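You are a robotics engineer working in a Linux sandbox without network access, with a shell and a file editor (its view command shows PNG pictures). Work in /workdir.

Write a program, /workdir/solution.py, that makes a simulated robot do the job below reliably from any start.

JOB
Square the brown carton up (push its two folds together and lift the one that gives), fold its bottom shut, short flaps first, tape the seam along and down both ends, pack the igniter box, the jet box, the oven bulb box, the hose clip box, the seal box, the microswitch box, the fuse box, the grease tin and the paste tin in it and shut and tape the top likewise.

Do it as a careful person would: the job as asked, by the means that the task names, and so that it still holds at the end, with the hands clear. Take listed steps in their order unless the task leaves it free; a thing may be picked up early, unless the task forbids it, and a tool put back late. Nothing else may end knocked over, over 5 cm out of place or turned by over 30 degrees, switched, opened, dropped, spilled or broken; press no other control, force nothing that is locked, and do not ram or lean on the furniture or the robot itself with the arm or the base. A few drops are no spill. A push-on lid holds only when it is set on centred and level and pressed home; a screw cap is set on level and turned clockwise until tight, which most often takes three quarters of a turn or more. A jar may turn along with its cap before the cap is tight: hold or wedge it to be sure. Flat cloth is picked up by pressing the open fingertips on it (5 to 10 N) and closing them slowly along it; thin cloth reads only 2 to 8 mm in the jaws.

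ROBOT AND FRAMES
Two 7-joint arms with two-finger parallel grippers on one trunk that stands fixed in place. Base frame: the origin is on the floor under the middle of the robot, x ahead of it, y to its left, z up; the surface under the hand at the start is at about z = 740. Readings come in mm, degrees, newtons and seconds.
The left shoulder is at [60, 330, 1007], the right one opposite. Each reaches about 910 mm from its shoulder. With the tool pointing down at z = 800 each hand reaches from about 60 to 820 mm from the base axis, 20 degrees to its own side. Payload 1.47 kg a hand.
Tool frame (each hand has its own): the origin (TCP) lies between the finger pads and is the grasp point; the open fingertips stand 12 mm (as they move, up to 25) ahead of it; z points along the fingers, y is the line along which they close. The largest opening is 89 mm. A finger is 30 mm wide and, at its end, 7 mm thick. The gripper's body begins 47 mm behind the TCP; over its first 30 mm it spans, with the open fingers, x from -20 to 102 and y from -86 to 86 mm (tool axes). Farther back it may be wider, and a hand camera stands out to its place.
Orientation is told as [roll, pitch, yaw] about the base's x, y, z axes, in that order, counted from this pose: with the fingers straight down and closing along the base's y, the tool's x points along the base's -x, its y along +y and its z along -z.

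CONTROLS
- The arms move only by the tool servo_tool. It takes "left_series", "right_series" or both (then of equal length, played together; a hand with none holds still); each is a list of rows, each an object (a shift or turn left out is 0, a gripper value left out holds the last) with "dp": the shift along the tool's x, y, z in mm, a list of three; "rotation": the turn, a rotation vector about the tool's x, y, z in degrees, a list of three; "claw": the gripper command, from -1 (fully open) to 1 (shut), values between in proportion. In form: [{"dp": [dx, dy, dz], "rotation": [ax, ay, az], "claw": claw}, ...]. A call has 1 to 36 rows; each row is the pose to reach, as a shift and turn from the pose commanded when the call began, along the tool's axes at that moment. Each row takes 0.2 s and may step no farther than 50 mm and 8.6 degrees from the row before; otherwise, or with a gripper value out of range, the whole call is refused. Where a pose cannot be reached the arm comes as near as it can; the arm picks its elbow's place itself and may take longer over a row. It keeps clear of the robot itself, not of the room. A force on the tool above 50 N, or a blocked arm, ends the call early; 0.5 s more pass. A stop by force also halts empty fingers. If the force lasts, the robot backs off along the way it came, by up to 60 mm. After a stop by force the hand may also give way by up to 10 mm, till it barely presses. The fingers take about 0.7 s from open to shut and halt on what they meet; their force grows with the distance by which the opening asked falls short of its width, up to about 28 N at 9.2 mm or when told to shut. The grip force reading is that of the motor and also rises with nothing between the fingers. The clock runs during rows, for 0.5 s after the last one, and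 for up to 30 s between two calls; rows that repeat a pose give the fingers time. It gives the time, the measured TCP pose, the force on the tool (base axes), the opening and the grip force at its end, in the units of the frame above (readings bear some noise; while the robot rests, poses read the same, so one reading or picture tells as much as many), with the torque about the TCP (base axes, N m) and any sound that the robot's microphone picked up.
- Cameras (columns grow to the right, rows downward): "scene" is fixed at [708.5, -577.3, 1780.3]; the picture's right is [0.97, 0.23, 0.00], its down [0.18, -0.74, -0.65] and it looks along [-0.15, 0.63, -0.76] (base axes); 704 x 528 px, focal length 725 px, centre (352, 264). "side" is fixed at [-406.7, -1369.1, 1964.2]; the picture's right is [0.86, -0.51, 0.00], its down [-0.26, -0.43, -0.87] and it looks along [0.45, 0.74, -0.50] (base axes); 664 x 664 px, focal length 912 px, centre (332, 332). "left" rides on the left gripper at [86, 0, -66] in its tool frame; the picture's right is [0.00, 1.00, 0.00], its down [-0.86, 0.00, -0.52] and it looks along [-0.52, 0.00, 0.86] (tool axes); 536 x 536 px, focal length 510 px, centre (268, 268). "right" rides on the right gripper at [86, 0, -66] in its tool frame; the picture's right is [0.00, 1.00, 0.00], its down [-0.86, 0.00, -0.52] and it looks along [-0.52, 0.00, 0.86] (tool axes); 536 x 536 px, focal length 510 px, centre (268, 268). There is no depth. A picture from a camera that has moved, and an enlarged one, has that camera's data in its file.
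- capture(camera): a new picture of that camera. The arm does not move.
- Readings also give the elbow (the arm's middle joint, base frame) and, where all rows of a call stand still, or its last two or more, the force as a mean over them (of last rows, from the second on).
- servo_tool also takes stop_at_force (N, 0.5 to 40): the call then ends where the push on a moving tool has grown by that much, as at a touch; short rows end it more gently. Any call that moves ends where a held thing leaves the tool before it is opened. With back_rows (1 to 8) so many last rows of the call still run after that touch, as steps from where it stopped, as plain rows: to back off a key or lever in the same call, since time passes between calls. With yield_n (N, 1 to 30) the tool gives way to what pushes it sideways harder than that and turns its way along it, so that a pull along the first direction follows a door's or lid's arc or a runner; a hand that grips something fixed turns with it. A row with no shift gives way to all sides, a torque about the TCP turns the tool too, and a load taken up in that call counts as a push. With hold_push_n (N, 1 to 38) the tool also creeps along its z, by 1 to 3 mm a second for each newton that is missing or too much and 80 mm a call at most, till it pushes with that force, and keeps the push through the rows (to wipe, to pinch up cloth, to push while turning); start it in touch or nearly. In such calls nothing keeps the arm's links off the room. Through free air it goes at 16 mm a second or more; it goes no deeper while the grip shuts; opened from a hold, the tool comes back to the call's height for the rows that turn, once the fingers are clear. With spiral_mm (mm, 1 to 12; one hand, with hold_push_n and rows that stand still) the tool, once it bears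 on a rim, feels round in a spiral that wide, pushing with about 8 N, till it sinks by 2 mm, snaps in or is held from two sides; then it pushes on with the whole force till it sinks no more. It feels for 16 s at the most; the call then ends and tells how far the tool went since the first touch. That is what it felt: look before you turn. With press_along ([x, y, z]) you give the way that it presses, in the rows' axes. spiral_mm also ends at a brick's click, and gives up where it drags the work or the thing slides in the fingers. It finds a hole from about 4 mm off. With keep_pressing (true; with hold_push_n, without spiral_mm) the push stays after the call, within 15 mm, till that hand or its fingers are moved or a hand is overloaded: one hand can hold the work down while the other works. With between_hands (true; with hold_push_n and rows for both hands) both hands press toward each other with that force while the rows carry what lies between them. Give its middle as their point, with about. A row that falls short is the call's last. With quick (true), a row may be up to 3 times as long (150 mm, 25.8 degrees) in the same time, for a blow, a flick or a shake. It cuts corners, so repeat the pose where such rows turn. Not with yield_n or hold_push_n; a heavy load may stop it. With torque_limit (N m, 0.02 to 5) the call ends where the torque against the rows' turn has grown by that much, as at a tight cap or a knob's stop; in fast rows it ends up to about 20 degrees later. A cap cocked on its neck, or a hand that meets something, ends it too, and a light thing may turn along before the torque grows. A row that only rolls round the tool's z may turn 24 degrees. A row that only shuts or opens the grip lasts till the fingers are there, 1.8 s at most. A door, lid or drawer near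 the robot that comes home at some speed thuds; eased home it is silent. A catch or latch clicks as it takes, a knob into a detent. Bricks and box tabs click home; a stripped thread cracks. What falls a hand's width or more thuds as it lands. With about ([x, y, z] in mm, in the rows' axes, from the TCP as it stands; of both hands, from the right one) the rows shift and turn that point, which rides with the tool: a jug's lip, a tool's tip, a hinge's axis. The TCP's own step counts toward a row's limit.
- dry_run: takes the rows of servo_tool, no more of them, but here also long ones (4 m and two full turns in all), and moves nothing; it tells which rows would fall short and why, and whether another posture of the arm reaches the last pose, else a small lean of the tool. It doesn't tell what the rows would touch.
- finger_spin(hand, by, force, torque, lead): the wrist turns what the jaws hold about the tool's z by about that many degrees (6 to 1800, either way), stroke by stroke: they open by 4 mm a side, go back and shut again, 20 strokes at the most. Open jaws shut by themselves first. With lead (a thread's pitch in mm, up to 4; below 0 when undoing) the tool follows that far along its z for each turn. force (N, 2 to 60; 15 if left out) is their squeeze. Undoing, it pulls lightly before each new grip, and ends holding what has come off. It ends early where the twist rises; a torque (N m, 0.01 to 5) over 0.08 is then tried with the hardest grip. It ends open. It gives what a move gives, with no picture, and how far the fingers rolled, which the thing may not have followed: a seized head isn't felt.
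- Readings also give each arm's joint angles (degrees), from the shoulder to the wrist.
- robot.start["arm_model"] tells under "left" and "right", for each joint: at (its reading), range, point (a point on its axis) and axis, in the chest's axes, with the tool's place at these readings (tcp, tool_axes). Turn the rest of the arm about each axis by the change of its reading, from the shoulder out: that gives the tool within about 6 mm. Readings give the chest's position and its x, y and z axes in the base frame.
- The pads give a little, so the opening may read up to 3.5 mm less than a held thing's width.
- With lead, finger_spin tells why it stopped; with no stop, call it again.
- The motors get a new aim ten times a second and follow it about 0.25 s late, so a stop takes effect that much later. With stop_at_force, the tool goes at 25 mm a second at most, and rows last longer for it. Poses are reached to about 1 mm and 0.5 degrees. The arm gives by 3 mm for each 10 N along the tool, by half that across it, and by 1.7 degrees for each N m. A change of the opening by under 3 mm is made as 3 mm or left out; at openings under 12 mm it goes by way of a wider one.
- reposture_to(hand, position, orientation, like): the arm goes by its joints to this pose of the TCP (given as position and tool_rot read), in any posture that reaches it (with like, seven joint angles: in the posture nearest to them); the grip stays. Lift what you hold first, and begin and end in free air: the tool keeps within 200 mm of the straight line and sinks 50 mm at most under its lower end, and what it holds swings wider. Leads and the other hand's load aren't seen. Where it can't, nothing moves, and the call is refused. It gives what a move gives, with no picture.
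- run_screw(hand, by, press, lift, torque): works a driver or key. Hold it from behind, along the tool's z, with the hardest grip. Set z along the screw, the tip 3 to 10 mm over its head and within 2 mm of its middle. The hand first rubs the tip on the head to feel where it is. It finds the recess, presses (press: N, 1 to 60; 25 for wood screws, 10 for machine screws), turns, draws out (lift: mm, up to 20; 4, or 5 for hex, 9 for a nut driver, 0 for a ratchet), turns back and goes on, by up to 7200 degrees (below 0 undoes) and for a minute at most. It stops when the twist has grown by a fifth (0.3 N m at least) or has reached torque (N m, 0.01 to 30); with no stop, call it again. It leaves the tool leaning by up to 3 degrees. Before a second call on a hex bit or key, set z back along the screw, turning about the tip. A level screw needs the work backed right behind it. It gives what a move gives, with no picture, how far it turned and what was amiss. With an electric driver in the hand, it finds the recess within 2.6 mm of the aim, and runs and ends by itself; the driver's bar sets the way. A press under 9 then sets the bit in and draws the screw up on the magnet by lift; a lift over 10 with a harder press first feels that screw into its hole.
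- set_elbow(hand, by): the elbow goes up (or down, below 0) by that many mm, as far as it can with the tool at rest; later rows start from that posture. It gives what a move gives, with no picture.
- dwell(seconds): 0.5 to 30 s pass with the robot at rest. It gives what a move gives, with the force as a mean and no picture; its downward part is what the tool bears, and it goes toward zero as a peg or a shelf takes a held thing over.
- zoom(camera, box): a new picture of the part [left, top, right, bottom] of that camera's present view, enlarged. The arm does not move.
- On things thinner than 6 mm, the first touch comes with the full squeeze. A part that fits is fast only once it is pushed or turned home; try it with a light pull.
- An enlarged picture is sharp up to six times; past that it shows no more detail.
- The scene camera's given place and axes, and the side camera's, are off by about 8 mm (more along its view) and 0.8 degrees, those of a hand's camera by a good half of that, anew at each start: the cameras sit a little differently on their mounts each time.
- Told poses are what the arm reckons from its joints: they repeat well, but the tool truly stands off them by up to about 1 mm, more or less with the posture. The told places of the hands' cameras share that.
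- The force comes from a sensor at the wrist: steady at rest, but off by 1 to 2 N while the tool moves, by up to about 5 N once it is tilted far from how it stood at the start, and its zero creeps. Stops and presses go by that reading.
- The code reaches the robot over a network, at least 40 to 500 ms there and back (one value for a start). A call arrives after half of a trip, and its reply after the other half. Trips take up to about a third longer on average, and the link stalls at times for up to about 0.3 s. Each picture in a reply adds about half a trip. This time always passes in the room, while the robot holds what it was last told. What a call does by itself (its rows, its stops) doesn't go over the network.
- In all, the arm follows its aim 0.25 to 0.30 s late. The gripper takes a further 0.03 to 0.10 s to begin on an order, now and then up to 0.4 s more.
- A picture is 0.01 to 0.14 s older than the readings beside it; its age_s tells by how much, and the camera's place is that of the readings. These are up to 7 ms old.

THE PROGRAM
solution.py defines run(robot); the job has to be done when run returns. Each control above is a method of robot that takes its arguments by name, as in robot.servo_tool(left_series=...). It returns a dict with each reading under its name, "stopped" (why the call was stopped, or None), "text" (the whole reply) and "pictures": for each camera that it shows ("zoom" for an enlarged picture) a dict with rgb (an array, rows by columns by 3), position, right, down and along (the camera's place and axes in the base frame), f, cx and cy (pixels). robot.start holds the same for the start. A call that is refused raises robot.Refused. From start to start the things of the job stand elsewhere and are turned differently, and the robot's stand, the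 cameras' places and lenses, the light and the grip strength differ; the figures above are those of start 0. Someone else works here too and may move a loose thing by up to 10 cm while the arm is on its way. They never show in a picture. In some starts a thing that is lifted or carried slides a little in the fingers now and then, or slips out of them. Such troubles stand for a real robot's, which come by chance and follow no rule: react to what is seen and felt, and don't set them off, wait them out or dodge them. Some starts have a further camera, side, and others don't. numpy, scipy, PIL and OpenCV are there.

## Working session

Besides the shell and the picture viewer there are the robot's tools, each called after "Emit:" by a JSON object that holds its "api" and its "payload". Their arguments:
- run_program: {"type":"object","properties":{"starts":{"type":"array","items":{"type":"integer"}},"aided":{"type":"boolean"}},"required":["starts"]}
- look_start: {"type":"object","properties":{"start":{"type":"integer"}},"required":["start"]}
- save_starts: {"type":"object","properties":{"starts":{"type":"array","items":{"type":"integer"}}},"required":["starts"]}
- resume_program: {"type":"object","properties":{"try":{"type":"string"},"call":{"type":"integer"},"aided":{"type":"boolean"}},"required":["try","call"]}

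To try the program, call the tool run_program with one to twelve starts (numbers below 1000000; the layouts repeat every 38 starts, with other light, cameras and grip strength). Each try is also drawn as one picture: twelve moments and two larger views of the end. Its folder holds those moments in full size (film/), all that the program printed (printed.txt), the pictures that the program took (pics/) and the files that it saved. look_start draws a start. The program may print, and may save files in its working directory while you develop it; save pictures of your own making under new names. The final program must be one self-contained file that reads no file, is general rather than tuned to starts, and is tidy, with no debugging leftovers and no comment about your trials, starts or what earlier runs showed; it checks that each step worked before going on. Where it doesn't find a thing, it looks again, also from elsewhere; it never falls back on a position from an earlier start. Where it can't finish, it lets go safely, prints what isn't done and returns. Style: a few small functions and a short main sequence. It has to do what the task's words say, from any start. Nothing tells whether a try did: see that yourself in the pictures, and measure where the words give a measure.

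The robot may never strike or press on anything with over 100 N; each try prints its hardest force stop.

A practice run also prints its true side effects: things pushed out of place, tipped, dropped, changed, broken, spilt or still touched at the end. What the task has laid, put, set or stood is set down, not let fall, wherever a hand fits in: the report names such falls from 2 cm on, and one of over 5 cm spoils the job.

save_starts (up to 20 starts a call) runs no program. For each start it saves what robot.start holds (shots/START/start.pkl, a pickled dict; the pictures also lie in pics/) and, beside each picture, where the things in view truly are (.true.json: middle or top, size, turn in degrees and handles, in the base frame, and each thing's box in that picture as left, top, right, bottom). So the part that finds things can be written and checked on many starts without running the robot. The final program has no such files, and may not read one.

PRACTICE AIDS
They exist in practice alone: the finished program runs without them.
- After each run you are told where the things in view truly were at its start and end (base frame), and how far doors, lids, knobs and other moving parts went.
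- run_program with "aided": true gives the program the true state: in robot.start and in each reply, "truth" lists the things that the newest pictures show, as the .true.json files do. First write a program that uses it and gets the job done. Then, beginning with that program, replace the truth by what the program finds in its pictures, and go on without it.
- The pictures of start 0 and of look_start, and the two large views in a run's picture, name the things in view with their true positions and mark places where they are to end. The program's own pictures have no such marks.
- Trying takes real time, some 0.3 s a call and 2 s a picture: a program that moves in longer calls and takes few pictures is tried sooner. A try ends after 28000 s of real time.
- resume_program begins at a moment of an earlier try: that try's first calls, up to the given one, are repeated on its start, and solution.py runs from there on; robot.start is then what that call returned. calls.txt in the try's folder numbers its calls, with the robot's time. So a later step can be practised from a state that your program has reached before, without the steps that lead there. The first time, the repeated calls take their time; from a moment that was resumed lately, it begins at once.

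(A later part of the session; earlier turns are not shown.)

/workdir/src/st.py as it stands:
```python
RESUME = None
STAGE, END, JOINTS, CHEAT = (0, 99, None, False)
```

```bash
cd /workdir && ls && cat b.sh && wc -l src/*.py && cat src/p1.py
```

```text
__pycache__
b.sh
dev
pics
runs
shots
solution.py
src
start0
v
#!/bin/bash
# b.sh [run dir, stage [end]] : dev build (resume from that run's saved state)
cd /workdir/src
python3 - "$@" > st.py <<'P'
import sys,os
a=sys.argv[1:]
print('RESUME =', open(f'../runs/{a[0]}/state{a[1]}.pkl','rb').read() if a else None)
print('STAGE, END, JOINTS, CHEAT =', (int(a[1]) if a else 0, int(a[2]) if len(a)>2 else int(os.environ.get('END',99)), os.environ.get('JOINTS'), bool(os.environ.get('CHEAT'))))
P
cat p1.py p2.py p3.py p4.py p5.py p6.py dbg.py model.py m4.py st.py > ../solution.py; python3 -m py_compile ../solution.py
   58 src/dbg.py
   17 src/m1.py
   59 src/m2.py
   18 src/m3.py
   20 src/m4.py
    1 src/model.py
  361 src/p1.py
  237 src/p2.py
  174 src/p3.py
  165 src/p4.py
  286 src/p5.py
   25 src/p6.py
    2 src/st.py
 1423 total
"""Square a flat carton up, shut and tape its bottom, pack nine things in it, shut and tape its top."""
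import collections
import functools
import itertools

import cv2
import numpy as np
from scipy.ndimage import gaussian_filter1d, map_coordinates
from scipy.optimize import least_squares
from scipy.spatial.transform import Rotation as Rot

X, Y, Z = np.eye(3)
TABLE = 740.0
CLEAR = TABLE + 305                     # a hand this high passes over everything
DOWN = np.diag([-1.0, 1.0, -1.0])       # the tool's axes at roll = pitch = yaw = 0
HANDS = ("left", "right")
SHOULDER = {"left": np.array([60.0, 330, 1007]), "right": np.array([60.0, -330, 1007])}
WRIST, WRIST_OFFSET = 247.0, 76.0       # from the TCP back to the wrist, and from there aside to the forearm
REACH = 632.0                           # from the shoulder to the forearm's end, with the elbow still bent


class Trouble(Exception):
    """A step did not work."""


class Slipped(Trouble):
    """What a hand carried has left it."""


# ---------------------------------------------------------------- geometry

def vec(*values):
    return np.array(values, float)


def unit(v):
    return np.asarray(v, float) / np.linalg.norm(v)


def cos(degrees):
    return np.cos(np.radians(degrees))


def sin(degrees):
    return np.sin(np.radians(degrees))


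def turned(axis, degrees):
    return Rot.from_rotvec(unit(axis) * degrees, degrees=True).as_matrix()


def heading(degrees):
    return vec(cos(degrees), sin(degrees), 0)


def bearing(v):
    return np.degrees(np.arctan2(v[1], v[0]))


def wrap(angle, period=360):
    return (angle + period / 2) % period - period / 2


def axes(z, x):
    """Tool axes with the fingers along z and the camera on the side x."""
    z = unit(z)
    x = unit(x - z * (x @ z))
    return np.c_[x, np.cross(z, x), z]


def leaning(inward, tilt, down=-Z):
    """Tool axes with the fingers tilted toward inward and the camera on the outer side."""
    return axes(down * cos(tilt) + inward * sin(tilt), -inward)


def tip(width):
    """How far the fingertips stand ahead of the TCP at an opening."""
    return np.interp(width, [0, 30, 44, 58, 75, 89], [24.5, 24.3, 23, 21, 17, 12])


def placed(point, rotation, local):
    """The pose that brings a point of the tool to a point of the room."""
    return point - rotation @ local, rotation


def shifted(pose, by):
    return pose[0] + by, pose[1]


def apart(one, other):
    """How far two poses differ, in mm plus five for each degree."""
    return np.linalg.norm(one[0] - other[0]) + 5 * np.degrees(Rot.from_matrix(one[1].T @ other[1]).magnitude())


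def stretch(hand, pose):
    """How far the arm has to stretch for a pose."""
    arm = pose[0] - WRIST * pose[1][:, 2] - SHOULDER[hand]
    return np.hypot(arm @ pose[1][:, 2], np.linalg.norm(np.cross(arm, pose[1][:, 2])) - WRIST_OFFSET)


def eased(hand, pose, pivot=tip(0) * Z):
    """The pose, tilted about a point of the tool toward the shoulder as far as the arm's reach needs."""
    point = pose[0] + pose[1] @ pivot
    axis = np.cross(pose[1] @ (pivot + WRIST * Z), point - SHOULDER[hand])
    for tilt in range(60):
        tilted = placed(point, turned(axis, tilt) @ pose[1], pivot)
        if stretch(hand, tilted) < REACH:
            break
    return tilted


def above(poses, height=CLEAR):
    return {hand: eased(hand, (vec(*p[:2], max(height, p[2])), r)) for hand, (p, r) in poses.items()}


def swing_twist(hand, pose):
    """A pose as position, swing away from straight down and twist of the wrist from its middle."""
    position, rotation = pose
    axis = np.cross(-Z, rotation[:, 2])
    swing = axis / max(np.linalg.norm(axis), 1e-9) * np.arccos(np.clip(-rotation[2, 2], -1, 1))
    camera = bearing(Rot.from_rotvec(-swing).apply(rotation[:, 0]))
    outward = bearing(position - WRIST * rotation[:, 2] - SHOULDER[hand])
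    return np.r_[position, np.degrees(swing), outward + wrap(camera - outward)], outward


def straight(hand, start, goal, seventh=0):
    """Both ends of a straight move, with the twist counted so that the last joint (now at seventh) stays in range."""
    (a, outward), (b, _) = swing_twist(hand, start), swing_twist(hand, goal)
    twist = seventh * (1 if hand == "left" else -1)
    if min(abs(twist), abs(a[6] - outward)) > 130:
        a[6] = outward + twist + wrap(a[6] - outward - twist)
    if apart((0, start[1]), (0, goal[1])) < 80:
        b[6] = a[6] + wrap(b[6] - a[6])
    return a, b


def route(start, goals, step, turn, seventh=None):
    """Lists of poses, by hand, that lead straight through the goals at step mm and turn degrees a row."""
    paths = {hand: [] for hand in goals[0]}
    for goal in goals:
        ends = {hand: straight(hand, start[hand], goal[hand], seventh[hand] if seventh else 0) for hand in paths}
        count = max(max(np.linalg.norm((b - a)[:3]) / step, (np.linalg.norm((b - a)[3:6]) + abs(b[6] - a[6])) / turn)
                    for a, b in ends.values())
        for hand, (a, b) in ends.items():
            paths[hand] += [(v[:3], Rot.from_rotvec(v[3:6], degrees=True).as_matrix() @ turned(Z, v[6] + 180) @ DOWN)
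                            for v in np.linspace(a, b, int(count) + 2)[1:]]
        start, seventh = goal, None
    return paths


# ---------------------------------------------------------------- motion

class Arm:
    """An arm's kinematics, to foresee the postures through which its controller will take it."""

    def __init__(self, hand, model, chest):
        self.hand, self.side = hand, 1 if hand == "left" else -1
        self.at, self.limits, self.axes = (np.array(model[key]) for key in ("at", "range", "axis"))
        self.points = np.array([*model["point"], model["tcp"]]) + chest
        self.tool = Rot.from_matrix(np.array(model["tool_axes"]).T).as_matrix()

    def chain(self, joints):
        """A point on each joint's axis and last the TCP, the joints' axes, and the tool's axes."""
        frames = [np.eye(3)]
        for turn in Rot.from_rotvec(self.axes * (joints - self.at)[:, None], degrees=True).as_matrix():
            frames.append(frames[-1] @ turn)
        links = np.einsum("kij,kj->ki", frames[1:], np.diff(self.points, axis=0))
        return (np.cumsum([self.points[0], *links], axis=0), np.einsum("kij,kj->ki", frames[1:], self.axes),
                frames[-1] @ self.tool)

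    def reach(self, joints, pose, rounds=6):
        """The joint angles that the least motion leads to, and by how many mm they miss the pose."""
        for _ in range(rounds):
            points, shafts, tool = self.chain(joints)
            error = np.r_[(pose[0] - points[7]) / 300, Rot.from_matrix(pose[1] @ tool.T).as_rotvec()]
            if np.linalg.norm(error) < 0.002:
                break
            rates = np.c_[np.cross(shafts, points[7] - points[:7]) / 300, shafts]
            change = np.degrees(rates @ np.linalg.solve(rates.T @ rates + 0.0003 * np.eye(6), error))
            joints = joints + change * min(1, 20 / abs(change).max())
        return joints, 300 * np.linalg.norm(error)

    def strain(self, joints, lowest=0):
        """Grows as a joint nears its stop, the elbow sinks or sticks out, or the TCP comes under lowest."""
        points = self.chain(joints)[0]
        out = points[3, 1] - 345 if self.hand == "left" else (-470 - points[3, 1]) / 2
        margin = np.minimum(joints - self.limits[:, 0], self.limits[:, 1] - joints).min()
        return max(0, 4 * (12 - margin), out, (1120 - points[3, 2]) / 2, 3 * (lowest - points[7, 2]))

    def way(self, now, goal):
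        """Postures that lead from now to goal in short steps. A wrist that turns over is held straight meanwhile."""
        stages = [now, goal]
        if abs(now[4] - goal[4]) > 100:
            stages[1:1] = [np.r_[joints[:5], 10, joints[6]] for joints in stages]
        return [joints for first, last in zip(stages, stages[1:])
                for joints in np.linspace(first, last, int(abs(last - first)[:6].max() / 55) + 2)[1:]]

    def posture(self, now, path):
        """The posture at the path's first pose from which the arm follows the rest with the least strain."""
        twisted, outward = swing_twist(self.hand, path[0])
        lowest, best = min(self.chain(now)[0][7, 2], path[0][0][2]) - 25, (np.inf, now)
        for (fifth, sixth), inward in itertools.product([(0, 60), (0, -30), (110, 40), (-110, 40)], [0, 25, -25, 50, -50]):
            seed = vec(inward - self.side * outward, 20, -inward, 100, fifth, sixth,
                       wrap(self.side * (twisted[6] - outward) - fifth))
            first, miss = self.reach(seed, path[0], 30)
            cost = max(5 * (miss - 1), *(self.strain(joints, lowest) for joints in self.way(now, first)),
                       self.strain((now + first) / 2, lowest * (abs(now[4] - first[4]) <= 100)))
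            joints, bonus = first, (abs(first[2]) + abs(first[4])) / 20
            for pose in path[1:]:
                if cost + bonus > best[0]:
                    break
                before, (joints, miss) = joints, self.reach(joints, pose)
                cost = max(cost, 5 * (miss - 1), self.strain(joints), (abs(joints - before).max() - 20) / 2)
            best = min(best, (cost + bonus, first), key=lambda pair: pair[0])
            if best[0] < 4:
                break
        if best[0] > 25: say("strain", self.hand, round(best[0]), best[1].round())  #D
        return best[1]


class Bot:
    """Keeps track of both hands' commanded poses and moves them in the base frame."""

    def __init__(self, robot):
        self.robot, self.heard, self.width, self.carrying = robot, "", {}, None
        self.last = robot.start
        if "arm_model" not in self.last: import pickle; self.last = dict(robot.dwell(seconds=0.5), arm_model=pickle.loads(MODEL))  #D
        self.arms = {hand: Arm(hand, self.last["arm_model"][hand], self.last["chest position"]) for hand in HANDS}
        self.aim = {hand: self.pose(hand) for hand in HANDS}
        self.mounts = {hand: calibrate(robot.start["pictures"][hand], self.pose(hand)) for hand in HANDS} if not RESUME else {}

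    def pose(self, hand):
        rotation = Rot.from_euler("xyz", self.last[hand + "_tool_rot"], degrees=True).as_matrix()
        return vec(*self.last[hand + "_position"]), rotation @ DOWN

    def joints(self, hand):
        return vec(*self.last[hand + "_joint angles"])

    def force(self, hand):
        return vec(*self.last[hand + "_wrist_force"])

    def opening(self, hand):
        return self.last[hand + "_grip_width"]

    def note(self, reply):
        self.last = reply
        if "heard" in reply["text"] and set(reply["text"].split("heard:")[1].split("\n")[0].replace(",", " ").split()) - {"rip"}: log(self, "SOUND")  #D
        self.heard += " ".join(line for line in reply["text"].splitlines() if "heard" in line)

    def wait(self, seconds):
        self.note(self.robot.dwell(seconds=seconds))

    def look(self, hand):
        reply = self.robot.capture(camera=hand)
        keep(self, hand, reply)  #D
        return View(reply["pictures"][hand], self.mounts[hand])

    def rows(self, hand, path):
        position, rotation = self.aim[hand]
        claw = {"claw": float(np.clip(1 - self.width[hand] / 44.5, -1, 1))} if hand in self.width else {}
        return [dict(dp=(rotation.T @ (p - position)).tolist(),
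                     rotation=Rot.from_matrix(rotation.T @ r).as_rotvec(degrees=True).tolist(), **claw)
                for p, r in path]

    def play(self, paths, **options):
        """Plays equally long lists of poses. Returns at a touch that was asked for; other stops raise Trouble."""
        first, count = 0, len(next(iter(paths.values())))
        while first < count:
            part = {hand: path[first:first + 36] for hand, path in paths.items()}
            before = self.last, dict(self.aim)  #D
            resting = {hand: self.pose(hand) for hand in HANDS if hand not in part}
            self.note(self.robot.servo_tool(**{hand + "_series": self.rows(hand, part[hand]) for hand in part}, **options))
            stopped = self.last["stopped"]
            record(self, before, part)  #D
            if (stopped and "as was asked" not in stopped) or "of reach" in self.last["text"]: log(self, "STOP")  #D
            for hand in resting if stopped else ():     # a stop also takes the push out of a resting hand
                paths, self.aim[hand] = {**paths, hand: [self.aim[hand]] * count}, resting[hand]
            for hand, path in part.items():
                miss = np.linalg.norm(self.pose(hand)[0] - path[-1][0]) * (hand + " hand out of reach" in self.last["text"])
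                self.aim[hand] = self.pose(hand) if stopped or miss > 3 else path[-1]
                stopped = stopped or (miss > 9 and f"the {hand} hand could not reach its goal")
            if not stopped:
                first += 36
            elif "as was asked" in stopped:
                return
            else:
                self.stop(stopped)
                first += int(np.argmin([sum(apart(self.aim[hand], part[hand][row]) for hand in part)
                                        for row in range(min(36, count - first))]))

    def stop(self, reason):
        """Raises what a stop means. It means nothing if empty fingers merely left what they had pressed on."""
        if "left the tool" not in reason:
            raise Trouble(reason)
        if self.carrying and self.last[self.carrying + "_grasp_force"] < 3 or f"{self.carrying} hand" in reason:
            self.carrying = None
            raise Slipped(reason)

    def move(self, *goals, step=40, turn=7, widths=None, **options):
        """Goes straight through the goals, each a dict of poses by hand, at step mm and turn degrees a row."""
        self.width.update(widths or {})
        self.play(route(self.aim, goals, step, turn, {hand: self.joints(hand)[6] for hand in HANDS}), **options)

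    def approach(self, *goals, newtons=8, **options):
        """A move on which nothing should be in the way."""
        self.move(*goals, step=5, stop_at_force=newtons, **options)
        if self.last["stopped"]:
            raise Trouble("something was in the hand's way")

    def grip(self, hand, width):
        self.width[hand] = width
        self.play({hand: [self.aim[hand]] * 3})

    def lift(self, *hands, height=CLEAR):
        self.move(above({hand: self.aim[hand] for hand in hands}, height), step=25)

    def press(self, hand, toward, newtons, unloaded, give):
        """Moves the hand along toward till it pushes that hard; returns how far it went. give is in mm a newton."""
        total = 0.0
        for _ in range(6):
            missing = newtons + (self.force(hand) - unloaded) @ toward
            if abs(missing) < 0.1 * newtons:
                return total
            total += give * missing
            self.move({hand: shifted(self.aim[hand], give * missing * toward)}, step=3)
            if hand == "right": log(self, f"  press {total:.1f}")  #D
        if abs(newtons + (self.force(hand) - unloaded) @ toward) > 0.4 * newtons:
            raise Trouble(f"the {hand} hand did not meet the carton")
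        return total

    def fly(self, goal, *later, widths=None):
        """Goes by the joints from one high pose to another, into a posture that suits the later goals too."""
        for hand, path in route(goal, (goal, *later), 40, 7).items():
            arm, now = self.arms[hand], self.joints(hand)
            for joints in arm.way(now, arm.posture(now, path)):
                points, _, tool = arm.chain(joints)
                self.reposture(hand, (points[7], tool), joints)
        self.move(goal, widths=widths)

    def reposture(self, hand, pose, joints):
        orientation = Rot.from_matrix(pose[1] @ DOWN).as_euler("xyz", degrees=True)
        try:
            self.note(self.robot.reposture_to(hand=hand, position=pose[0].tolist(), orientation=orientation.tolist(),
                                              like=joints.tolist()))
        except self.robot.Refused as refusal:
            say("refused", hand, joints.round(), self.joints(hand), refusal)  #D
            return
        self.aim[hand] = pose
        if self.last["stopped"]:
            self.aim = {hand: self.pose(hand) for hand in HANDS}
            self.stop(self.last["stopped"])

    def back_off(self):
        """Draws both hands back along their fingers and lifts them."""
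        self.move({hand: shifted(pose, -40 * pose[1][:, 2]) for hand, pose in self.aim.items() if pose[0][2] < CLEAR} or self.aim, step=10)
        self.lift(*HANDS)

    def park(self, *hands):
        """Lifts the hands and takes them aside."""
        self.lift(*hands)
        self.fly({hand: (vec(450, 300 if hand == "left" else -330, CLEAR + 40), axes(-Z, X)) for hand in hands})
```

```bash
cd /workdir && cat src/p2.py
```

```text
# ---------------------------------------------------------------- the things of the job

# A colour is a list of ranges of hue, saturation and brightness.
TAN, ORANGE, RED = [(24, 42, 0.3, 0.62, 0.4, 1)], [(14, 36, 0.6, 1, 0.42, 1)], [(-12, 13, 0.5, 1, 0.2, 1)]
BLACK = [(-20, 340, 0, 0.33, 0, 0.25), (-20, 340, 0, 0.2, 0, 0.5)]

# Width, length and height, the slot in the carton as a and c, and the colour.
Item = collections.namedtuple("Item", "size slot colour")
ITEMS = {
    "igniter box": Item((40, 55, 36), (28, -46), [(200, 245, 0.22, 1, 0.1, 1)]),
    "jet box": Item((36, 50, 28), (-43, 48), [(36, 66, 0.5, 1, 0.3, 1), (38, 66, 0.17, 1, 0.88, 1)]),
    "oven bulb box": Item((34, 56, 34), (30, 48), [(-20, 340, 0, 0.3, 0.45, 1)]),
    "hose clip box": Item((42, 52, 32), (35, 2), [(75, 143, 0.18, 1, 0.1, 1)]),
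    "seal box": Item((38, 48, 26), (-48, -46), [(14, 30, 0.6, 1, 0.42, 1)]),
    "microswitch box": Item((36, 54, 30), (-40, 2), [(250, 335, 0.18, 1, 0.1, 1)]),
    "fuse box": Item((36, 46, 24), (15, -47), [(143, 198, 0.22, 1, 0.1, 1)]),
    "grease tin": Item((44, 44, 32), (-2, -1), RED),
    "paste tin": Item((44, 44, 32), (14, 47), BLACK),
}

LONG, WIDE, HIGH, FLAP, CARD = 220.0, 150.0, 101.0, 75.0, 3.6   # between the creases; the card's thickness
HALF_LONG, HALF_WIDE = LONG / 2 + CARD, WIDE / 2 + CARD         # outside
BOTTOM_UP, UPRIGHT = FLAP + HIGH + 2.8, HIGH + CARD             # height of the shut face over the table

# A form of the carton: which way it stands, and the angles of the short and long flaps above and below.
Form = collections.namedtuple("Form", "stand upper lower")
OPEN, SPREAD, HALF_SHUT, SHUT = (0, 0), (0, -61), (90, 50), (90, 90)
FLAT = Form("flat", OPEN, OPEN)

# Points of the tape gun as it lies: x from the handle to the roller, z up, origin in its middle.
GUN_HEIGHT = 29.0
ROLLER, ROLLER_RADIUS = vec(141.5, -50.5, 0), 12.0
BLADE, HANDLE = vec(130, -24, 0), vec(-56, -18.5, 3)


# A shape is a list of upright prisms, each an array of its base's and its top's corners, standing on z = 0.

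def slab(corner, u, v, w):
    base = corner + np.array([0 * u, u, u + v, v])
    return np.array([base, base + w])


def drum(centre, radius, height):
    base = centre + radius * np.array([heading(angle) for angle in range(0, 360, 15)])
    return np.array([base, base + height * Z])


def gun_shape():
    return [drum(vec(34.5, 9.5, 5), 54.5, 48), drum(vec(34.5, 9.5, 53), 37, 1), drum(ROLLER + 5 * Z, ROLLER_RADIUS, 48),
            slab(vec(-154, -29.5, GUN_HEIGHT - 15), 120 * X, 22 * Y, 30 * Z)]


def carton_shape(form):
    """The carton with its seam along x, or, if it is flat or on end, with its upper flaps toward -x."""
    side = WIDE * heading(2 if form.stand == "flat" else 90)
    corners = np.array([0 * X, LONG * X, LONG * X + side, side]) - (LONG * X + side) / 2
    panels = []
    for k in range(4):
        run = corners[(k + 1) % 4] - corners[k]
        along, out = unit(run), np.cross(unit(run), Z)
        panels.append(slab(corners[k] - HIGH / 2 * Z, run, HIGH * Z, CARD * out))
        for up, angles in ((Z, form.upper), (-Z, form.lower)):
            angle = angles[1 - k % 2]
            hinge = corners[k] + 3 * along + CARD / 2 * out + (HIGH / 2 - CARD * (k % 2)) * up
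            thick = CARD * (out * cos(angle) + up * sin(angle))
            panels.append(slab(hinge - thick / 2, run - 6 * along, FLAP * (up * cos(angle) - out * sin(angle)), thick))
    panels = np.array(panels) @ {"flat": np.c_[Z, X, Y], "on end": np.c_[-Z, Y, X]}.get(form.stand, np.eye(3))
    return list(panels - panels[..., 2].min() * Z)


# ---------------------------------------------------------------- seeing

LENS, SIGHT = vec(86, 0, -66), unit(vec(-0.52, 0, 0.86))    # a hand's camera in its tool frame
FINGER_OUTLINE = [((14.7, 52.4, 0), (14.7, 52.4, 10)), ((14.8, 52, 11.5), (14.8, 47, 11.5)),
                  ((11.5, 44.5, 11.2), (-10.5, 44.5, 11.2)), ((-12.4, 43.7, 9), (-12.4, 43.7, -6))]
DEVCAL = False  #D
SURE = {"carton": 0.6, "tape gun": 0.8, "item": 0.95}       # scores from which a match is trusted
Match = collections.namedtuple("Match", "score place")      # a place is x, y and yaw


def put(points, place):
    return points @ turned(Z, place[2]).T + vec(place[0], place[1], TABLE)


def outline(shape, eye, spacing):
    """Points on those edges of a shape that can be seen from eye, and the edges' directions."""
    edges = [(ring[k - 1], ring[k]) for prism in shape for ring in prism for k in range(len(ring))]
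    edges += [pair for prism in shape if prism.shape[1] == 4 for pair in zip(*prism)]
    first, last = np.array(edges).transpose(1, 0, 2)
    lengths = np.linalg.norm(last - first, axis=1)
    marks = np.arange(spacing / 2, lengths.sum(), spacing)
    edge = np.searchsorted(lengths.cumsum(), marks)
    directions = ((last - first) / lengths[:, None])[edge]
    points = last[edge] - directions * (lengths.cumsum()[edge] - marks)[:, None]
    seen = np.ones(len(points), bool)
    for base, top in shape:
        rise, anchors = top[0] - base[0], np.r_[base, base[:1], top[:1]]
        normals = np.r_[np.cross(base - np.roll(base, 1, 0), rise), [rise, rise]]
        normals /= np.linalg.norm(normals, axis=1)[:, None] * np.sign(
            np.sum(normals * (anchors - (base + top).mean(0) / 2), axis=1))[:, None]
        outside, rate = points @ normals.T - np.sum(normals * anchors, axis=1) + 0.3, (eye - points) @ normals.T + 1e-9
        seen &= np.where(rate < 0, -outside / rate, 0).max(1).clip(0) >= np.where(rate > 0, -outside / rate, 1).min(1)
    return points[seen], directions[seen]


class View:
    """A hand camera's picture. mount is how far the camera sits off its told place, in its own axes.

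    Shapes are sought on the table, or on the plane through the pose ground."""

    def __init__(self, picture, mount, ground=(TABLE * Z, np.eye(3))):
        self.focus, self.centre = picture["f"], vec(picture["cx"], picture["cy"]) - 0.5
        self.frame = ground[1].T @ np.array([picture[key] for key in ("right", "down", "along")], float).T
        self.position = (vec(*picture["position"]) - ground[0]) @ ground[1] + TABLE * Z + self.frame @ mount
        rgb = cv2.GaussianBlur(np.float32(picture["rgb"]) / 255, (0, 0), 0.9)
        self.hsv = cv2.cvtColor(rgb, cv2.COLOR_RGB2HSV)
        self.hsv[..., 0] = (self.hsv[..., 0] + 20) % 360 - 20
        slopes = np.gradient(np.log(rgb + 0.1), axis=(1, 0))
        energy = [sum(((cos(angle) * slopes[0] + sin(angle) * slopes[1]) ** 2).transpose(2, 0, 1))
                  for angle in range(0, 180, 15)]
        self.edges = np.sqrt(np.float32(energy - 3 * np.roll(energy, 6, 0)).clip(0))   # by the direction across them
        self.rgb = picture["rgb"]  #D

    def project(self, points):
        local = (points - self.position) @ self.frame
        return self.centre + self.focus * local[..., :2] / local[..., 2:].clip(20)

    def coloured(self, colour):
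        return np.float32(np.any([cv2.inRange(self.hsv, vec(*span[::2]), vec(*span[1::2])) for span in colour], 0))

    def sample(self, layers, layer, pixels, beyond):
        """The layers' values at pixels; beyond stands in for what lies off the picture."""
        column, row = np.moveaxis(pixels.round().astype(int), -1, 0)
        height, width = layers.shape[1:]
        inside = (column > 2) & (column < width - 3) & (row > 2) & (row < height - 3)
        return np.where(inside, layers[layer, row.clip(0, height - 1), column.clip(0, width - 1)], beyond)

    def trace(self, shape, place, spacing):
        """A placed shape's visible edge points, the direction across each in the picture, and its layer of edges."""
        points, directions = outline(shape, (self.position - put(0 * Z, place)) @ turned(Z, place[2]), spacing)
        run = self.project(put(points + directions, place)) - self.project(put(points, place))
        angles = np.degrees(np.arctan2(run[:, 0], -run[:, 1]))
        return points, np.c_[cos(angles), sin(angles)], (angles / 15).round().astype(int) % 12

    def search(self, shape, colour, guess, reach, swing, blur):
        """Tries places within reach mm and swing degrees of guess, blur pixels apart; returns the best, spread out."""
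        middles = np.concatenate([np.broadcast_to(prism.mean((0, 1)), prism.shape).reshape(-1, 3) for prism in shape])
        corners = np.concatenate([prism.reshape(-1, 3) for prism in shape])
        inner = np.r_[0.25 * corners + 0.75 * middles, 0.7 * corners + 0.3 * middles]
        outer = (corners - corners.mean(0)) * (1.7, 1.7, 1) + corners.mean(0)
        step = blur * np.linalg.norm(put(corners.mean(0), guess) - self.position) / self.focus
        radius = np.linalg.norm(corners[:, :2], axis=1).max()
        shifts = np.array([(x, y, 0) for x, y in itertools.product(*[ticks(reach, step)] * 2)])[:, None]
        marks = np.array([cv2.blur(cv2.dilate(edges / (edges + 0.04), np.ones((blur, blur))), (blur, blur)) for edges in self.edges])
        likeness = cv2.blur(self.coloured(colour), (blur, blur))[None]
        scores, yaws = [], guess[2] + ticks(swing, np.degrees(step / radius))
        for yaw in yaws:
            place = vec(*guess[:2], yaw)
            points, _, layer = self.trace(shape, place, radius / 10)
            scores.append(sum(weight * self.sample(*maps, self.project(put(local, place) + shifts), 0.25).mean(1)
                              for weight, maps, local in ((1, (marks, layer), points), (0.5, (likeness, 0), inner),
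                                                          (-0.3, (likeness, 0), outer))))
        best = []
        for index in np.argsort(-np.max(scores, 0))[:300]:
            place = vec(*guess[:2] + shifts[index, 0, :2], yaws[np.argmax(scores, 0)[index]])
            if len(best) < 3 and all(np.hypot(*(place - other.place)[:2]) > 2.5 * step for other in best):
                best.append(Match(np.max(scores, 0)[index], place))
        return best, step, np.degrees(step / radius)

    def snap(self, shape, place, span):
        """Pairs points of the shape's edges with the strongest edge within span pixels; tells how far off these lie."""
        radius = max(np.linalg.norm(prism[..., :2], axis=-1).max() for prism in shape)
        points, across, layer = self.trace(shape, place, radius / 25)
        offsets, pixels = np.arange(-span, span + 0.1, 0.25), self.project(put(points, place))
        probes = pixels[:, None] + offsets[:, None] * across[:, None]
        strength = map_coordinates(self.edges, [layer[:, None] + 0 * offsets, probes[..., 1], probes[..., 0]], order=1)
        strength = gaussian_filter1d(strength, 3, axis=1, mode="nearest")
        peak = (strength * np.exp(-(offsets / span) ** 2 / 2))[:, 1:-1] * (np.diff(np.sign(np.diff(strength)), axis=1) < 0)
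        found = peak.max(1) > 0.015
        return points[found], across[found], probes[found, peak[found].argmax(1) + 1]

    def find(self, shape, colour, guess, reach, swing):
        """The place near guess where the shape matches the picture best."""
        rough, step, turn = self.search(shape, colour, guess, reach, swing, 11)
        place = max((self.search(shape, colour, match.place, 1.3 * step, min(swing, max(1.3 * turn, 8)), 3)[0][0]
                     for match in rough), key=lambda match: match.score).place
        for span in (3, 2):
            points, across, pixels = self.snap(shape, place, span)

            def misses(change):
                offsets = np.sum((self.project(put(points, place + change)) - pixels) * across, axis=1)
                return np.r_[np.arctan(offsets), change / 20]
            place = place + least_squares(misses, np.zeros(3)).x
        return Match(self.search(shape, colour, place, 0, 0, 3)[0][0].score, place)


def ticks(span, step):
    return np.linspace(-span, span, 2 * int(np.ceil(span / step)) + 1)


def watch(bot, hand, target, distance, twist):
    """A view of the target; twist is the side from which it is seen, counted from the far side."""
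    rotation, focus = axes(-Z, heading(bearing(target - SHOULDER[hand]) + twist)), LENS + distance * SIGHT
    bot.fly({hand: eased(hand, placed(target, rotation, focus), focus)}, widths={hand: 89})
    return bot.look(hand)


def seek(bot, hand, name, shape, colour, guess, reach, swing, distance):
    """The place of a thing that is thought to be near guess; looks from several sides if need be."""
    side, middle = 1 if hand == "left" else -1, np.mean([prism.mean((0, 1)) for prism in shape], 0)
    for twist, farther in ((100, 0), (40, 60), (-70, 100), (100, 160)):
        view = watch(bot, hand, put(middle, guess), distance + farther, side * twist)
        match = view.find(shape, colour, guess, reach, swing)
        judge(name, match)  #D
        if match.score > SURE[name]:
            return match.place
    raise Trouble(f"the {name} was not found")


def calibrate(picture, pose):
    """By how much a hand's camera sits off its told place, from where it sees the outline of its open fingers."""
    view = View(picture, np.zeros(3), pose)
    line = np.concatenate([np.linspace(first, last, 14)[1:-1] for first, last in FINGER_OUTLINE])
    points = np.array([line, line * (1, -1, 1)]) + TABLE * Z
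    run = np.diff(view.project(points).reshape(2, -1, 12, 2), axis=2)[:, :, :1].repeat(12, 2).reshape(2, -1, 2)
    outward = run[..., ::-1] / np.linalg.norm(run, axis=2, keepdims=True) * [[(-1, 1)], [(1, -1)]]
    mount, brightness = np.zeros(3), np.log(view.hsv[..., 2] + 0.05)
    for reach, step in ((12, 1), (2.5, 0.4), (0.8, 0.1)):
        mounts = mount + np.array(list(itertools.product(ticks(reach, step), repeat=3)))
        pixels = view.project(points - (mounts @ view.frame.T)[:, None, None])
        outside, inside = (map_coordinates(brightness, (pixels + (1 + 3 * step) * way * outward).T[::-1], order=1, mode="nearest").T
                           for way in (1, -1))
        scores = np.tanh(outside - inside).mean((1, 2))
        mount = mounts[scores.argmax()]
    if DEVCAL: return mount, scores.max(), view, points, outward  #D
    return mount
```

```bash
cd /workdir && cat src/p3.py src/p4.py
```

```text
# ---------------------------------------------------------------- the carton

class Carton:
    """The carton in some form and place. In its frame a runs toward the robot and c across to the right."""

    def __init__(self, place, form):
        self.place, self.form = place, form
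        self.a, self.c = heading(place[2]), heading(place[2] + 90)
        self.top = BOTTOM_UP if form.lower == OPEN else UPRIGHT
        self.middle = HALF_LONG if form.stand == "on end" else self.top - HIGH / 2 - CARD / 2

    def at(self, a, c, height):
        return put(vec(a, c, height), self.place)

    def with_flaps(self, upper):
        return Carton(self.place, self.form._replace(upper=upper))


def find_carton(bot, *guesses):
    """Which of the guessed cartons is there, and where exactly."""
    for twist, distance in ((100, 450), (40, 500), (-70, 520), (100, 600)):
        view = watch(bot, "left", guesses[0].at(0, 0, guesses[0].middle + 30), distance, twist)
        matches = [view.find(carton_shape(guess.form), TAN, guess.place, 120, 24) for guess in guesses]
        for match, guess in zip(matches, guesses): judge("carton", match, guess.form)  #D
        best = int(np.argmax([match.score for match in matches]))
        if CHEAT: return cheat(bot, guesses[0], matches[0])  #D
        if matches[best].score > SURE["carton"]:
            return Carton(matches[best].place, guesses[best].form)
    raise Trouble("the carton was not found in the form that it should have")


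def work(bot, box, goal, step, *details):
    """Does a step that should make the carton into goal; looks whether it did, and tries again if not."""
    for _ in range(3):
        try:
            step(bot, box, goal, *details)
        except Trouble as trouble:
            print(f"{step.__name__}: {trouble}")
            log(bot, f"TROUBLE {trouble}")  #D
            bot.back_off()
        bot.park("right")
        box = find_carton(bot, goal, box)
        if box.form == goal.form:
            return box
    raise Trouble("the carton did not take the form that it should have")


def square_up(bot, flat, _):
    """Pushes the folds together till the carton opens, bends it past square and stands it on a short wall."""
    across, corner = flat.c, vec(-15, 0, tip(36) - 6)

    def folds(left, right, left_tilt=0, right_tilt=0):
        return dict(left=placed(left, leaning(across, left_tilt), corner),
                    right=placed(right, leaning(-across, right_tilt), corner))

    def level(gap, height):
        return folds(flat.at(0, -gap / 2, height), flat.at(0, gap / 2, height))

    def bent(foot, long_slope, short_slope, left_tilt, right_tilt, back=0):
        left = flat.at(0, foot - LONG * cos(long_slope), 5 + LONG * sin(long_slope))
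        right = flat.at(0, foot + WIDE * cos(short_slope), 5 + WIDE * sin(short_slope))
        squeeze = 3 * unit(right - left) - back * across
        return folds(left + squeeze, right - squeeze, left_tilt, right_tilt)

    bot.fly(above(level(320, 0), TABLE + 250), level(382, 8), bent(-60, 75, 53, 10, 30), bent(-60, 90, 18, 20, 32),
            widths=dict(left=36, right=36))
    bot.move(level(320, 70))
    bot.move(level(320, 24), level(382, 24), step=6)        # outward first: that makes room for the fingers
    bot.approach(level(382, 8))
    log(bot, "at folds")  #D
    bot.move(level(353, 8), level(353, 85), level(305, 108), step=6)
    log(bot, "popped")  #D
    bot.move(bent(0, 35, 55, 0, 0), bent(-30, 55, 60, 10, 15), bent(-60, 75, 53, 10, 30), step=10)
    bot.wait(8)
    log(bot, "bent")  #D
    bot.move(bent(-60, 90, 38, 10, 32), bent(-60, 90, 18, 20, 32, 8), step=10)
    log(bot, "stood")  #D
    bot.move(dict(left=shifted(bot.aim["left"], -30 * across), right=shifted(bot.aim["right"], 50 * across)), step=15)
    bot.lift(*HANDS)


def clasp(point, across, roll, gap):
    """Both hands' poses with the fingertips on the long walls, rolled about the line between them."""
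    down, corner = turned(across, roll) @ -Z, vec(-15, 0, tip(72))
    return {hand: placed(point - (HALF_WIDE + gap) * inward, leaning(inward, 31, down), corner)
            for hand, inward in (("left", across), ("right", -across))}


def tumble(bot, start, end, a, up):
    """Lifts the carton between the hands, rolls it a quarter turn away from the robot and sets it down.

    a and up tell where the hands take it, from the middle of its walls."""
    first, last = start.at(a, 0, start.middle + up), end.at(-up, 0, end.middle + a)
    top = [vec(*point[:2], TABLE + 210) for point in (first, last)]
    roll = next((roll for roll in range(45, 75, 2) if all(
        stretch(hand, pose) < REACH for hand, pose in clasp(top[1], end.c, roll - 90, 30).items())), 75)
    beside, clear = clasp(first, start.c, roll, 30), clasp(last, end.c, roll - 90, 30)
    path = [clasp(top[0] + k * (top[1] - top[0]), unit(start.c + k * (end.c - start.c)), roll - 90 * k, -6)
            for k in np.linspace(0, 1, 19)]
    bot.fly(above(beside), beside, *path, clear, above(clear), widths=dict(left=72, right=72))
    bot.approach(beside)
    bot.move(clasp(first, start.c, roll, -6), step=5)
    log(bot, f"clasped {roll}")  #D
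    bot.move(*path, clasp(last + 15 * Z, end.c, roll - 90, -6), step=15)
    log(bot, "rolled")  #D
    bot.move(clasp(last, end.c, roll - 90, -6), step=4)
    log(bot, "down")  #D
    bot.move(clear, step=6)
    bot.lift(*HANDS)


def fold_short_flaps(bot, box, _):
    """Folds both short flaps in at once, and so far past level that they spring back to level."""
    top, hinge, reach, past = box.top, LONG / 2 + CARD / 2, 50, 62

    def both(a, height):
        return {hand: eased(hand, placed(box.at(end * a, 0, top - 4 + height), axes(-Z, -box.a if end < 0 else box.a), tip(0) * Z))
                for hand, end in (("left", 1), ("right", -1))}

    arc = [both(hinge + 17 - reach * sin(angle), reach * cos(angle)) for angle in (-15, 0, 20, 40, 60)]
    deep = both(hinge - 15 - reach * cos(past), -reach * sin(past))
    bot.fly(above(arc[0], TABLE + top + 125), arc[0], deep, widths=dict(left=0, right=0))
    bot.approach(arc[0])
    bot.move(*arc[1:], both(70, 0), both(70, -30), deep, step=6)
    bot.wait(6)
    log(bot, "short")  #D
    bot.move(both(70, -30), both(70, 30), both(110, 100), step=10)
    bot.lift(*HANDS)
    log(bot, "short rest")  #D


def fold_long_flaps(bot, box, _):
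    """Folds both long flaps shut; they spring half open again."""
    top, start = box.top, box.form.upper[1] - 17

    def both(angle, away=0):
        poses = {}
        for hand, outward in (("left", -box.c), ("right", box.c)):
            flap, rotation = Z * cos(angle) - outward * sin(angle), leaning(-outward, 30)
            point = 50 * flap if angle > -30 else FLAP * flap + 20 * rotation[:, 2]     # a low flap rides on the shank
            point = box.at(0, 0, top - CARD / 2) + (HALF_WIDE - CARD / 2 + away) * outward + point
            poses[hand] = placed(point + 2 * (outward * cos(angle) + Z * sin(angle)), rotation, vec(-15, 0, tip(0)))
        return poses

    outside = both(start, 20 if start < -30 else 5)
    bot.fly(above(outside, TABLE + top + 125), outside, both(82), widths=dict(left=0, right=0))
    bot.approach(outside)
    bot.move(*map(both, np.linspace(start, 30, 6)), step=6)
    log(bot, "long 30")  #D
    bot.move(*map(both, (45, 60, 75, 82)), step=6)
    bot.wait(4)
    log(bot, "long")  #D
    bot.lift(*HANDS)
    log(bot, "long rest")  #D


def spread_long_flaps(bot, box, _):
    """Bends both long flaps outward, so that a hand fits into the carton."""
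    def both(out, height):
        return {hand: eased(hand, placed(box.at(0, side * (WIDE / 2 + out), UPRIGHT + height),
                                         leaning(-side * box.c, 15), tip(0) * Z))
                for hand, side in (("left", -1), ("right", 1))}

    bot.fly(above(both(-30, 110)), both(42, -14), widths=dict(left=0, right=0))
    bot.move(both(-30, 110))
    bot.approach(both(-30, 52))
    bot.move(both(-5, 50), both(15, 40), both(32, 22), both(42, 0), both(42, -14), step=6)
    bot.wait(5)
    log(bot, "spread")  #D
    bot.move(both(42, 0), both(30, 30), both(10, 100), step=10)
    bot.lift(*HANDS)
    log(bot, "spread rest")  #D


# ---------------------------------------------------------------- taping

GUN_GRIP = axes(X * sin(46) - Z * cos(46), X)   # at this lean the handle rests against the palm and cannot pivot


def find_gun(bot, guess):
    return seek(bot, "right", "tape gun", gun_shape(), RED + ORANGE, guess, 150, 45, 400)


def gun_grip(place):
    return put(HANDLE + GUN_HEIGHT * Z, place), turned(Z, place[2]) @ GUN_GRIP


def take_gun(bot, place):
    """Grips the gun by its handle and lifts it."""
    pose = gun_grip(place)
    bot.fly(above(dict(right=pose), TABLE + 250), dict(right=shifted(pose, 100 * Z)), dict(right=pose), widths=dict(right=46))
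    bot.move(dict(right=shifted(pose, 100 * Z)), step=20)
    match = bot.look("right").find(gun_shape(), RED + ORANGE, place, 15, 6)
    judge("tape gun", match)  #D
    if match.score < SURE["tape gun"]:
        raise Trouble("the tape gun is no longer where it was")
    pose = gun_grip(vec(*match.place[:2], place[2]))
    bot.move(dict(right=shifted(pose, 50 * Z)), step=15)
    bot.approach(dict(right=pose))
    bot.grip("right", 0)
    log(bot, f"gun {bot.opening('right')} {bot.last['right_grasp_force']}")  #D
    if abs(bot.opening("right") - 22) > 3:
        bot.grip("right", 46)
        raise Trouble("the hand did not close on the gun's handle")
    bot.carrying = "right"
    bot.look("right")  #D
    bot.move(dict(right=shifted(pose, 60 * Z)), step=8)
    bot.move(above(dict(right=pose), TABLE + 250), step=20)


def lay_gun(bot, place):
    pose = gun_grip(place)
    bot.fly(above(dict(right=pose), TABLE + 250), dict(right=shifted(pose, 100 * Z)), dict(right=pose))
    bot.move(dict(right=shifted(pose, 100 * Z)), dict(right=shifted(pose, 30 * Z)), step=20)
    bot.move(dict(right=shifted(pose, -1 * Z)), step=4, stop_at_force=6)
    bot.carrying = None
    bot.grip("right", 46)
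    bot.move(dict(right=shifted(pose, 100 * Z)), step=15)


def return_gun(bot, home):
    """Lays the gun back, and looks whether it lies there."""
    for _ in range(4):
        try:
            if not bot.carrying:
                bot.lift("right")
                place = find_gun(bot, home)
                if np.hypot(*(place - home)[:2]) < 25 and abs(place[2] - home[2]) < 15:
                    return
                take_gun(bot, place)
            lay_gun(bot, home)
        except Slipped:
            bot.grip("right", 46)
    raise Trouble("the tape gun could not be laid back")


def holding(box, top, a, height, tilt):
    """The left hand's pose with a finger on each long flap, astride the seam."""
    return dict(left=placed(box.at(a, 0, top + height), leaning(-box.a, tilt) @ turned(Z, 180), vec(0, 0, tip(70))))


def hold_shut(bot, box, top, a, tilt):
    unloaded = bot.force("left")
    bot.move(holding(box, top, a, 0, tilt), step=8)
    bot.press("left", -Z, 18, unloaded, 0.4)
    log(bot, "held")  #D


def let_go_of_flaps(bot, box):
    bot.move(dict(left=shifted(bot.aim["left"], 45 * Z)), step=6, widths=dict(left=76))
    bot.move(dict(left=shifted(bot.aim["left"], 25 * Z - 170 * box.c)))


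def tape_seam(bot, box):
    """Rolls tape up the far end, along the seam and down the near end, and cuts it there."""
    def roller(a, height, pitch, c=0):
        forward = -Z * cos(pitch) - box.a * sin(pitch)
        gun = np.c_[forward, np.cross(box.c, forward), box.c]
        return dict(right=(box.at(a, c, top + height) + gun @ (HANDLE - ROLLER), gun @ GUN_GRIP))

    top, wall = box.top, HALF_LONG + ROLLER_RADIUS
    aside = [dict(left=shifted(holding(box, top, a, 70, tilt)["left"], -170 * box.c)) for a, tilt in ((80, 20), (-40, 0))]
    bot.fly(above(holding(box, top, 80, 75, 20)), holding(box, top, 80, 0, 20), *aside, holding(box, top, -40, 0, 0),
            widths=dict(left=70))
    bot.move(holding(box, top, 80, 75, 20))
    hold_shut(bot, box, top, 80, 20)
    bot.fly(roller(-wall - 15, 40, 0, 150), roller(-wall, -55, 0), roller(-wall, 9, 0), roller(-40, 9, 18),
            roller(95, 5, 50), roller(wall, -59, 52), roller(wall + 40, -60, 34), roller(wall + 40, 40, 34))
    bot.move(roller(-wall - 15, -10, 0), roller(-wall - 15, -55, 0), step=25, turn=5)
    bot.wait(0.5)
    bot.look("right")  #D
    unloaded = bot.force("right")
    log(bot, "free")  #D
    bot.move(roller(-wall + 4, -55, 0), step=4)
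    wall -= 4 + bot.press("right", box.a, 5.4, unloaded, 1.5)
    bot.move(roller(-wall, -8, 0), step=5)
    log(bot, "far top")  #D
    bot.move(roller(-wall, 0, 0), roller(-wall + 2, 6, 0), roller(-108, 9, 2), roller(-96, 9, 5), step=3)
    log(bot, "on top")  #D
    face = 9 - bot.press("right", -Z, 8, unloaded, 0.35)
    bot.move(roller(-72, face, 5), step=6)
    let_go_of_flaps(bot, box)
    log(bot, "left off")  #D
    bot.move(roller(-40, face - 1, 18), roller(30, face - 4, 40), step=6, turn=4)
    log(bot, "middle")  #D
    bot.move(roller(95, face - 6, 50), step=6, turn=4)
    log(bot, "near")  #D
    bot.move({"left": shifted(holding(box, top, -40, 45, 0)["left"], -170 * box.c)}, holding(box, top, -40, 45, 0),
             widths=dict(left=70))
    hold_shut(bot, box, top, -40, 0)
    wall = HALF_LONG + ROLLER_RADIUS
    bot.move(roller(wall + 2, face - 6, 52), step=3)
    log(bot, "over")  #D
    wall -= 8
    bot.move(roller(wall + 8, -7, 52), roller(wall, -9, 52), roller(wall, -12, 52), step=3)
    log(bot, "round")  #D
    wall -= bot.press("right", -box.a, 6.5, unloaded, 1.0)
    def real():  #D
        p, r = bot.pose("right"); g = r @ GUN_GRIP.T; q = p + g @ (ROLLER - HANDLE) - box.at(0, 0, top)  #D
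        return f"real {q @ box.a:.1f} {q[2]:.1f} {np.degrees(np.arctan2(-g[:, 0] @ box.a, -g[2, 0])):.1f}"  #D
    bot.move(roller(wall, -59, 52), step=5)
    log(bot, "deep " + real())  #D
    for depth in (-59, -50):
        bot.heard = ""
        for pitch in (46, 42, 38, 34):
            blade = (BLADE - ROLLER) @ vec(sin(pitch), cos(pitch), 0) - ROLLER_RADIUS
            bot.move(roller(wall + max(0, blade), depth, pitch), turn=2)
            log(bot, f"cut {pitch} " + real())  #D
            if "snap" in bot.heard:
                break
        bot.move(roller(HALF_LONG + 25, depth, pitch), step=6)
        if "snap" in bot.heard:
            break
        bot.move(roller(HALF_LONG + 25, -50, 42), step=6)
    bot.move(roller(HALF_LONG + 55, -60, 34), step=6)
    log(bot, "off")  #D
    bot.look("right")  #D
    snap(bot, box.at(125, 0, top - 20), 110)  #D
    let_go_of_flaps(bot, box)
    bot.park("left")
    bot.move(roller(HALF_LONG + 55, 60, 34), roller(60, 60, 15, 170), step=25, turn=5)



def tape(bot, box, _, gun):
    """Fetches the gun, tapes the seam and lays the gun back. gun is its place, which is kept up to date."""
    gun[:] = find_gun(bot, gun)
    try:
        take_gun(bot, gun)
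        tape_seam(bot, box)
    except Trouble as trouble:
        log(bot, f"TROUBLE {trouble}")  #D
        bot.back_off()
        bot.park("left")
        if bot.carrying or isinstance(trouble, Slipped):
            return_gun(bot, gun)
        raise
    return_gun(bot, gun)
```

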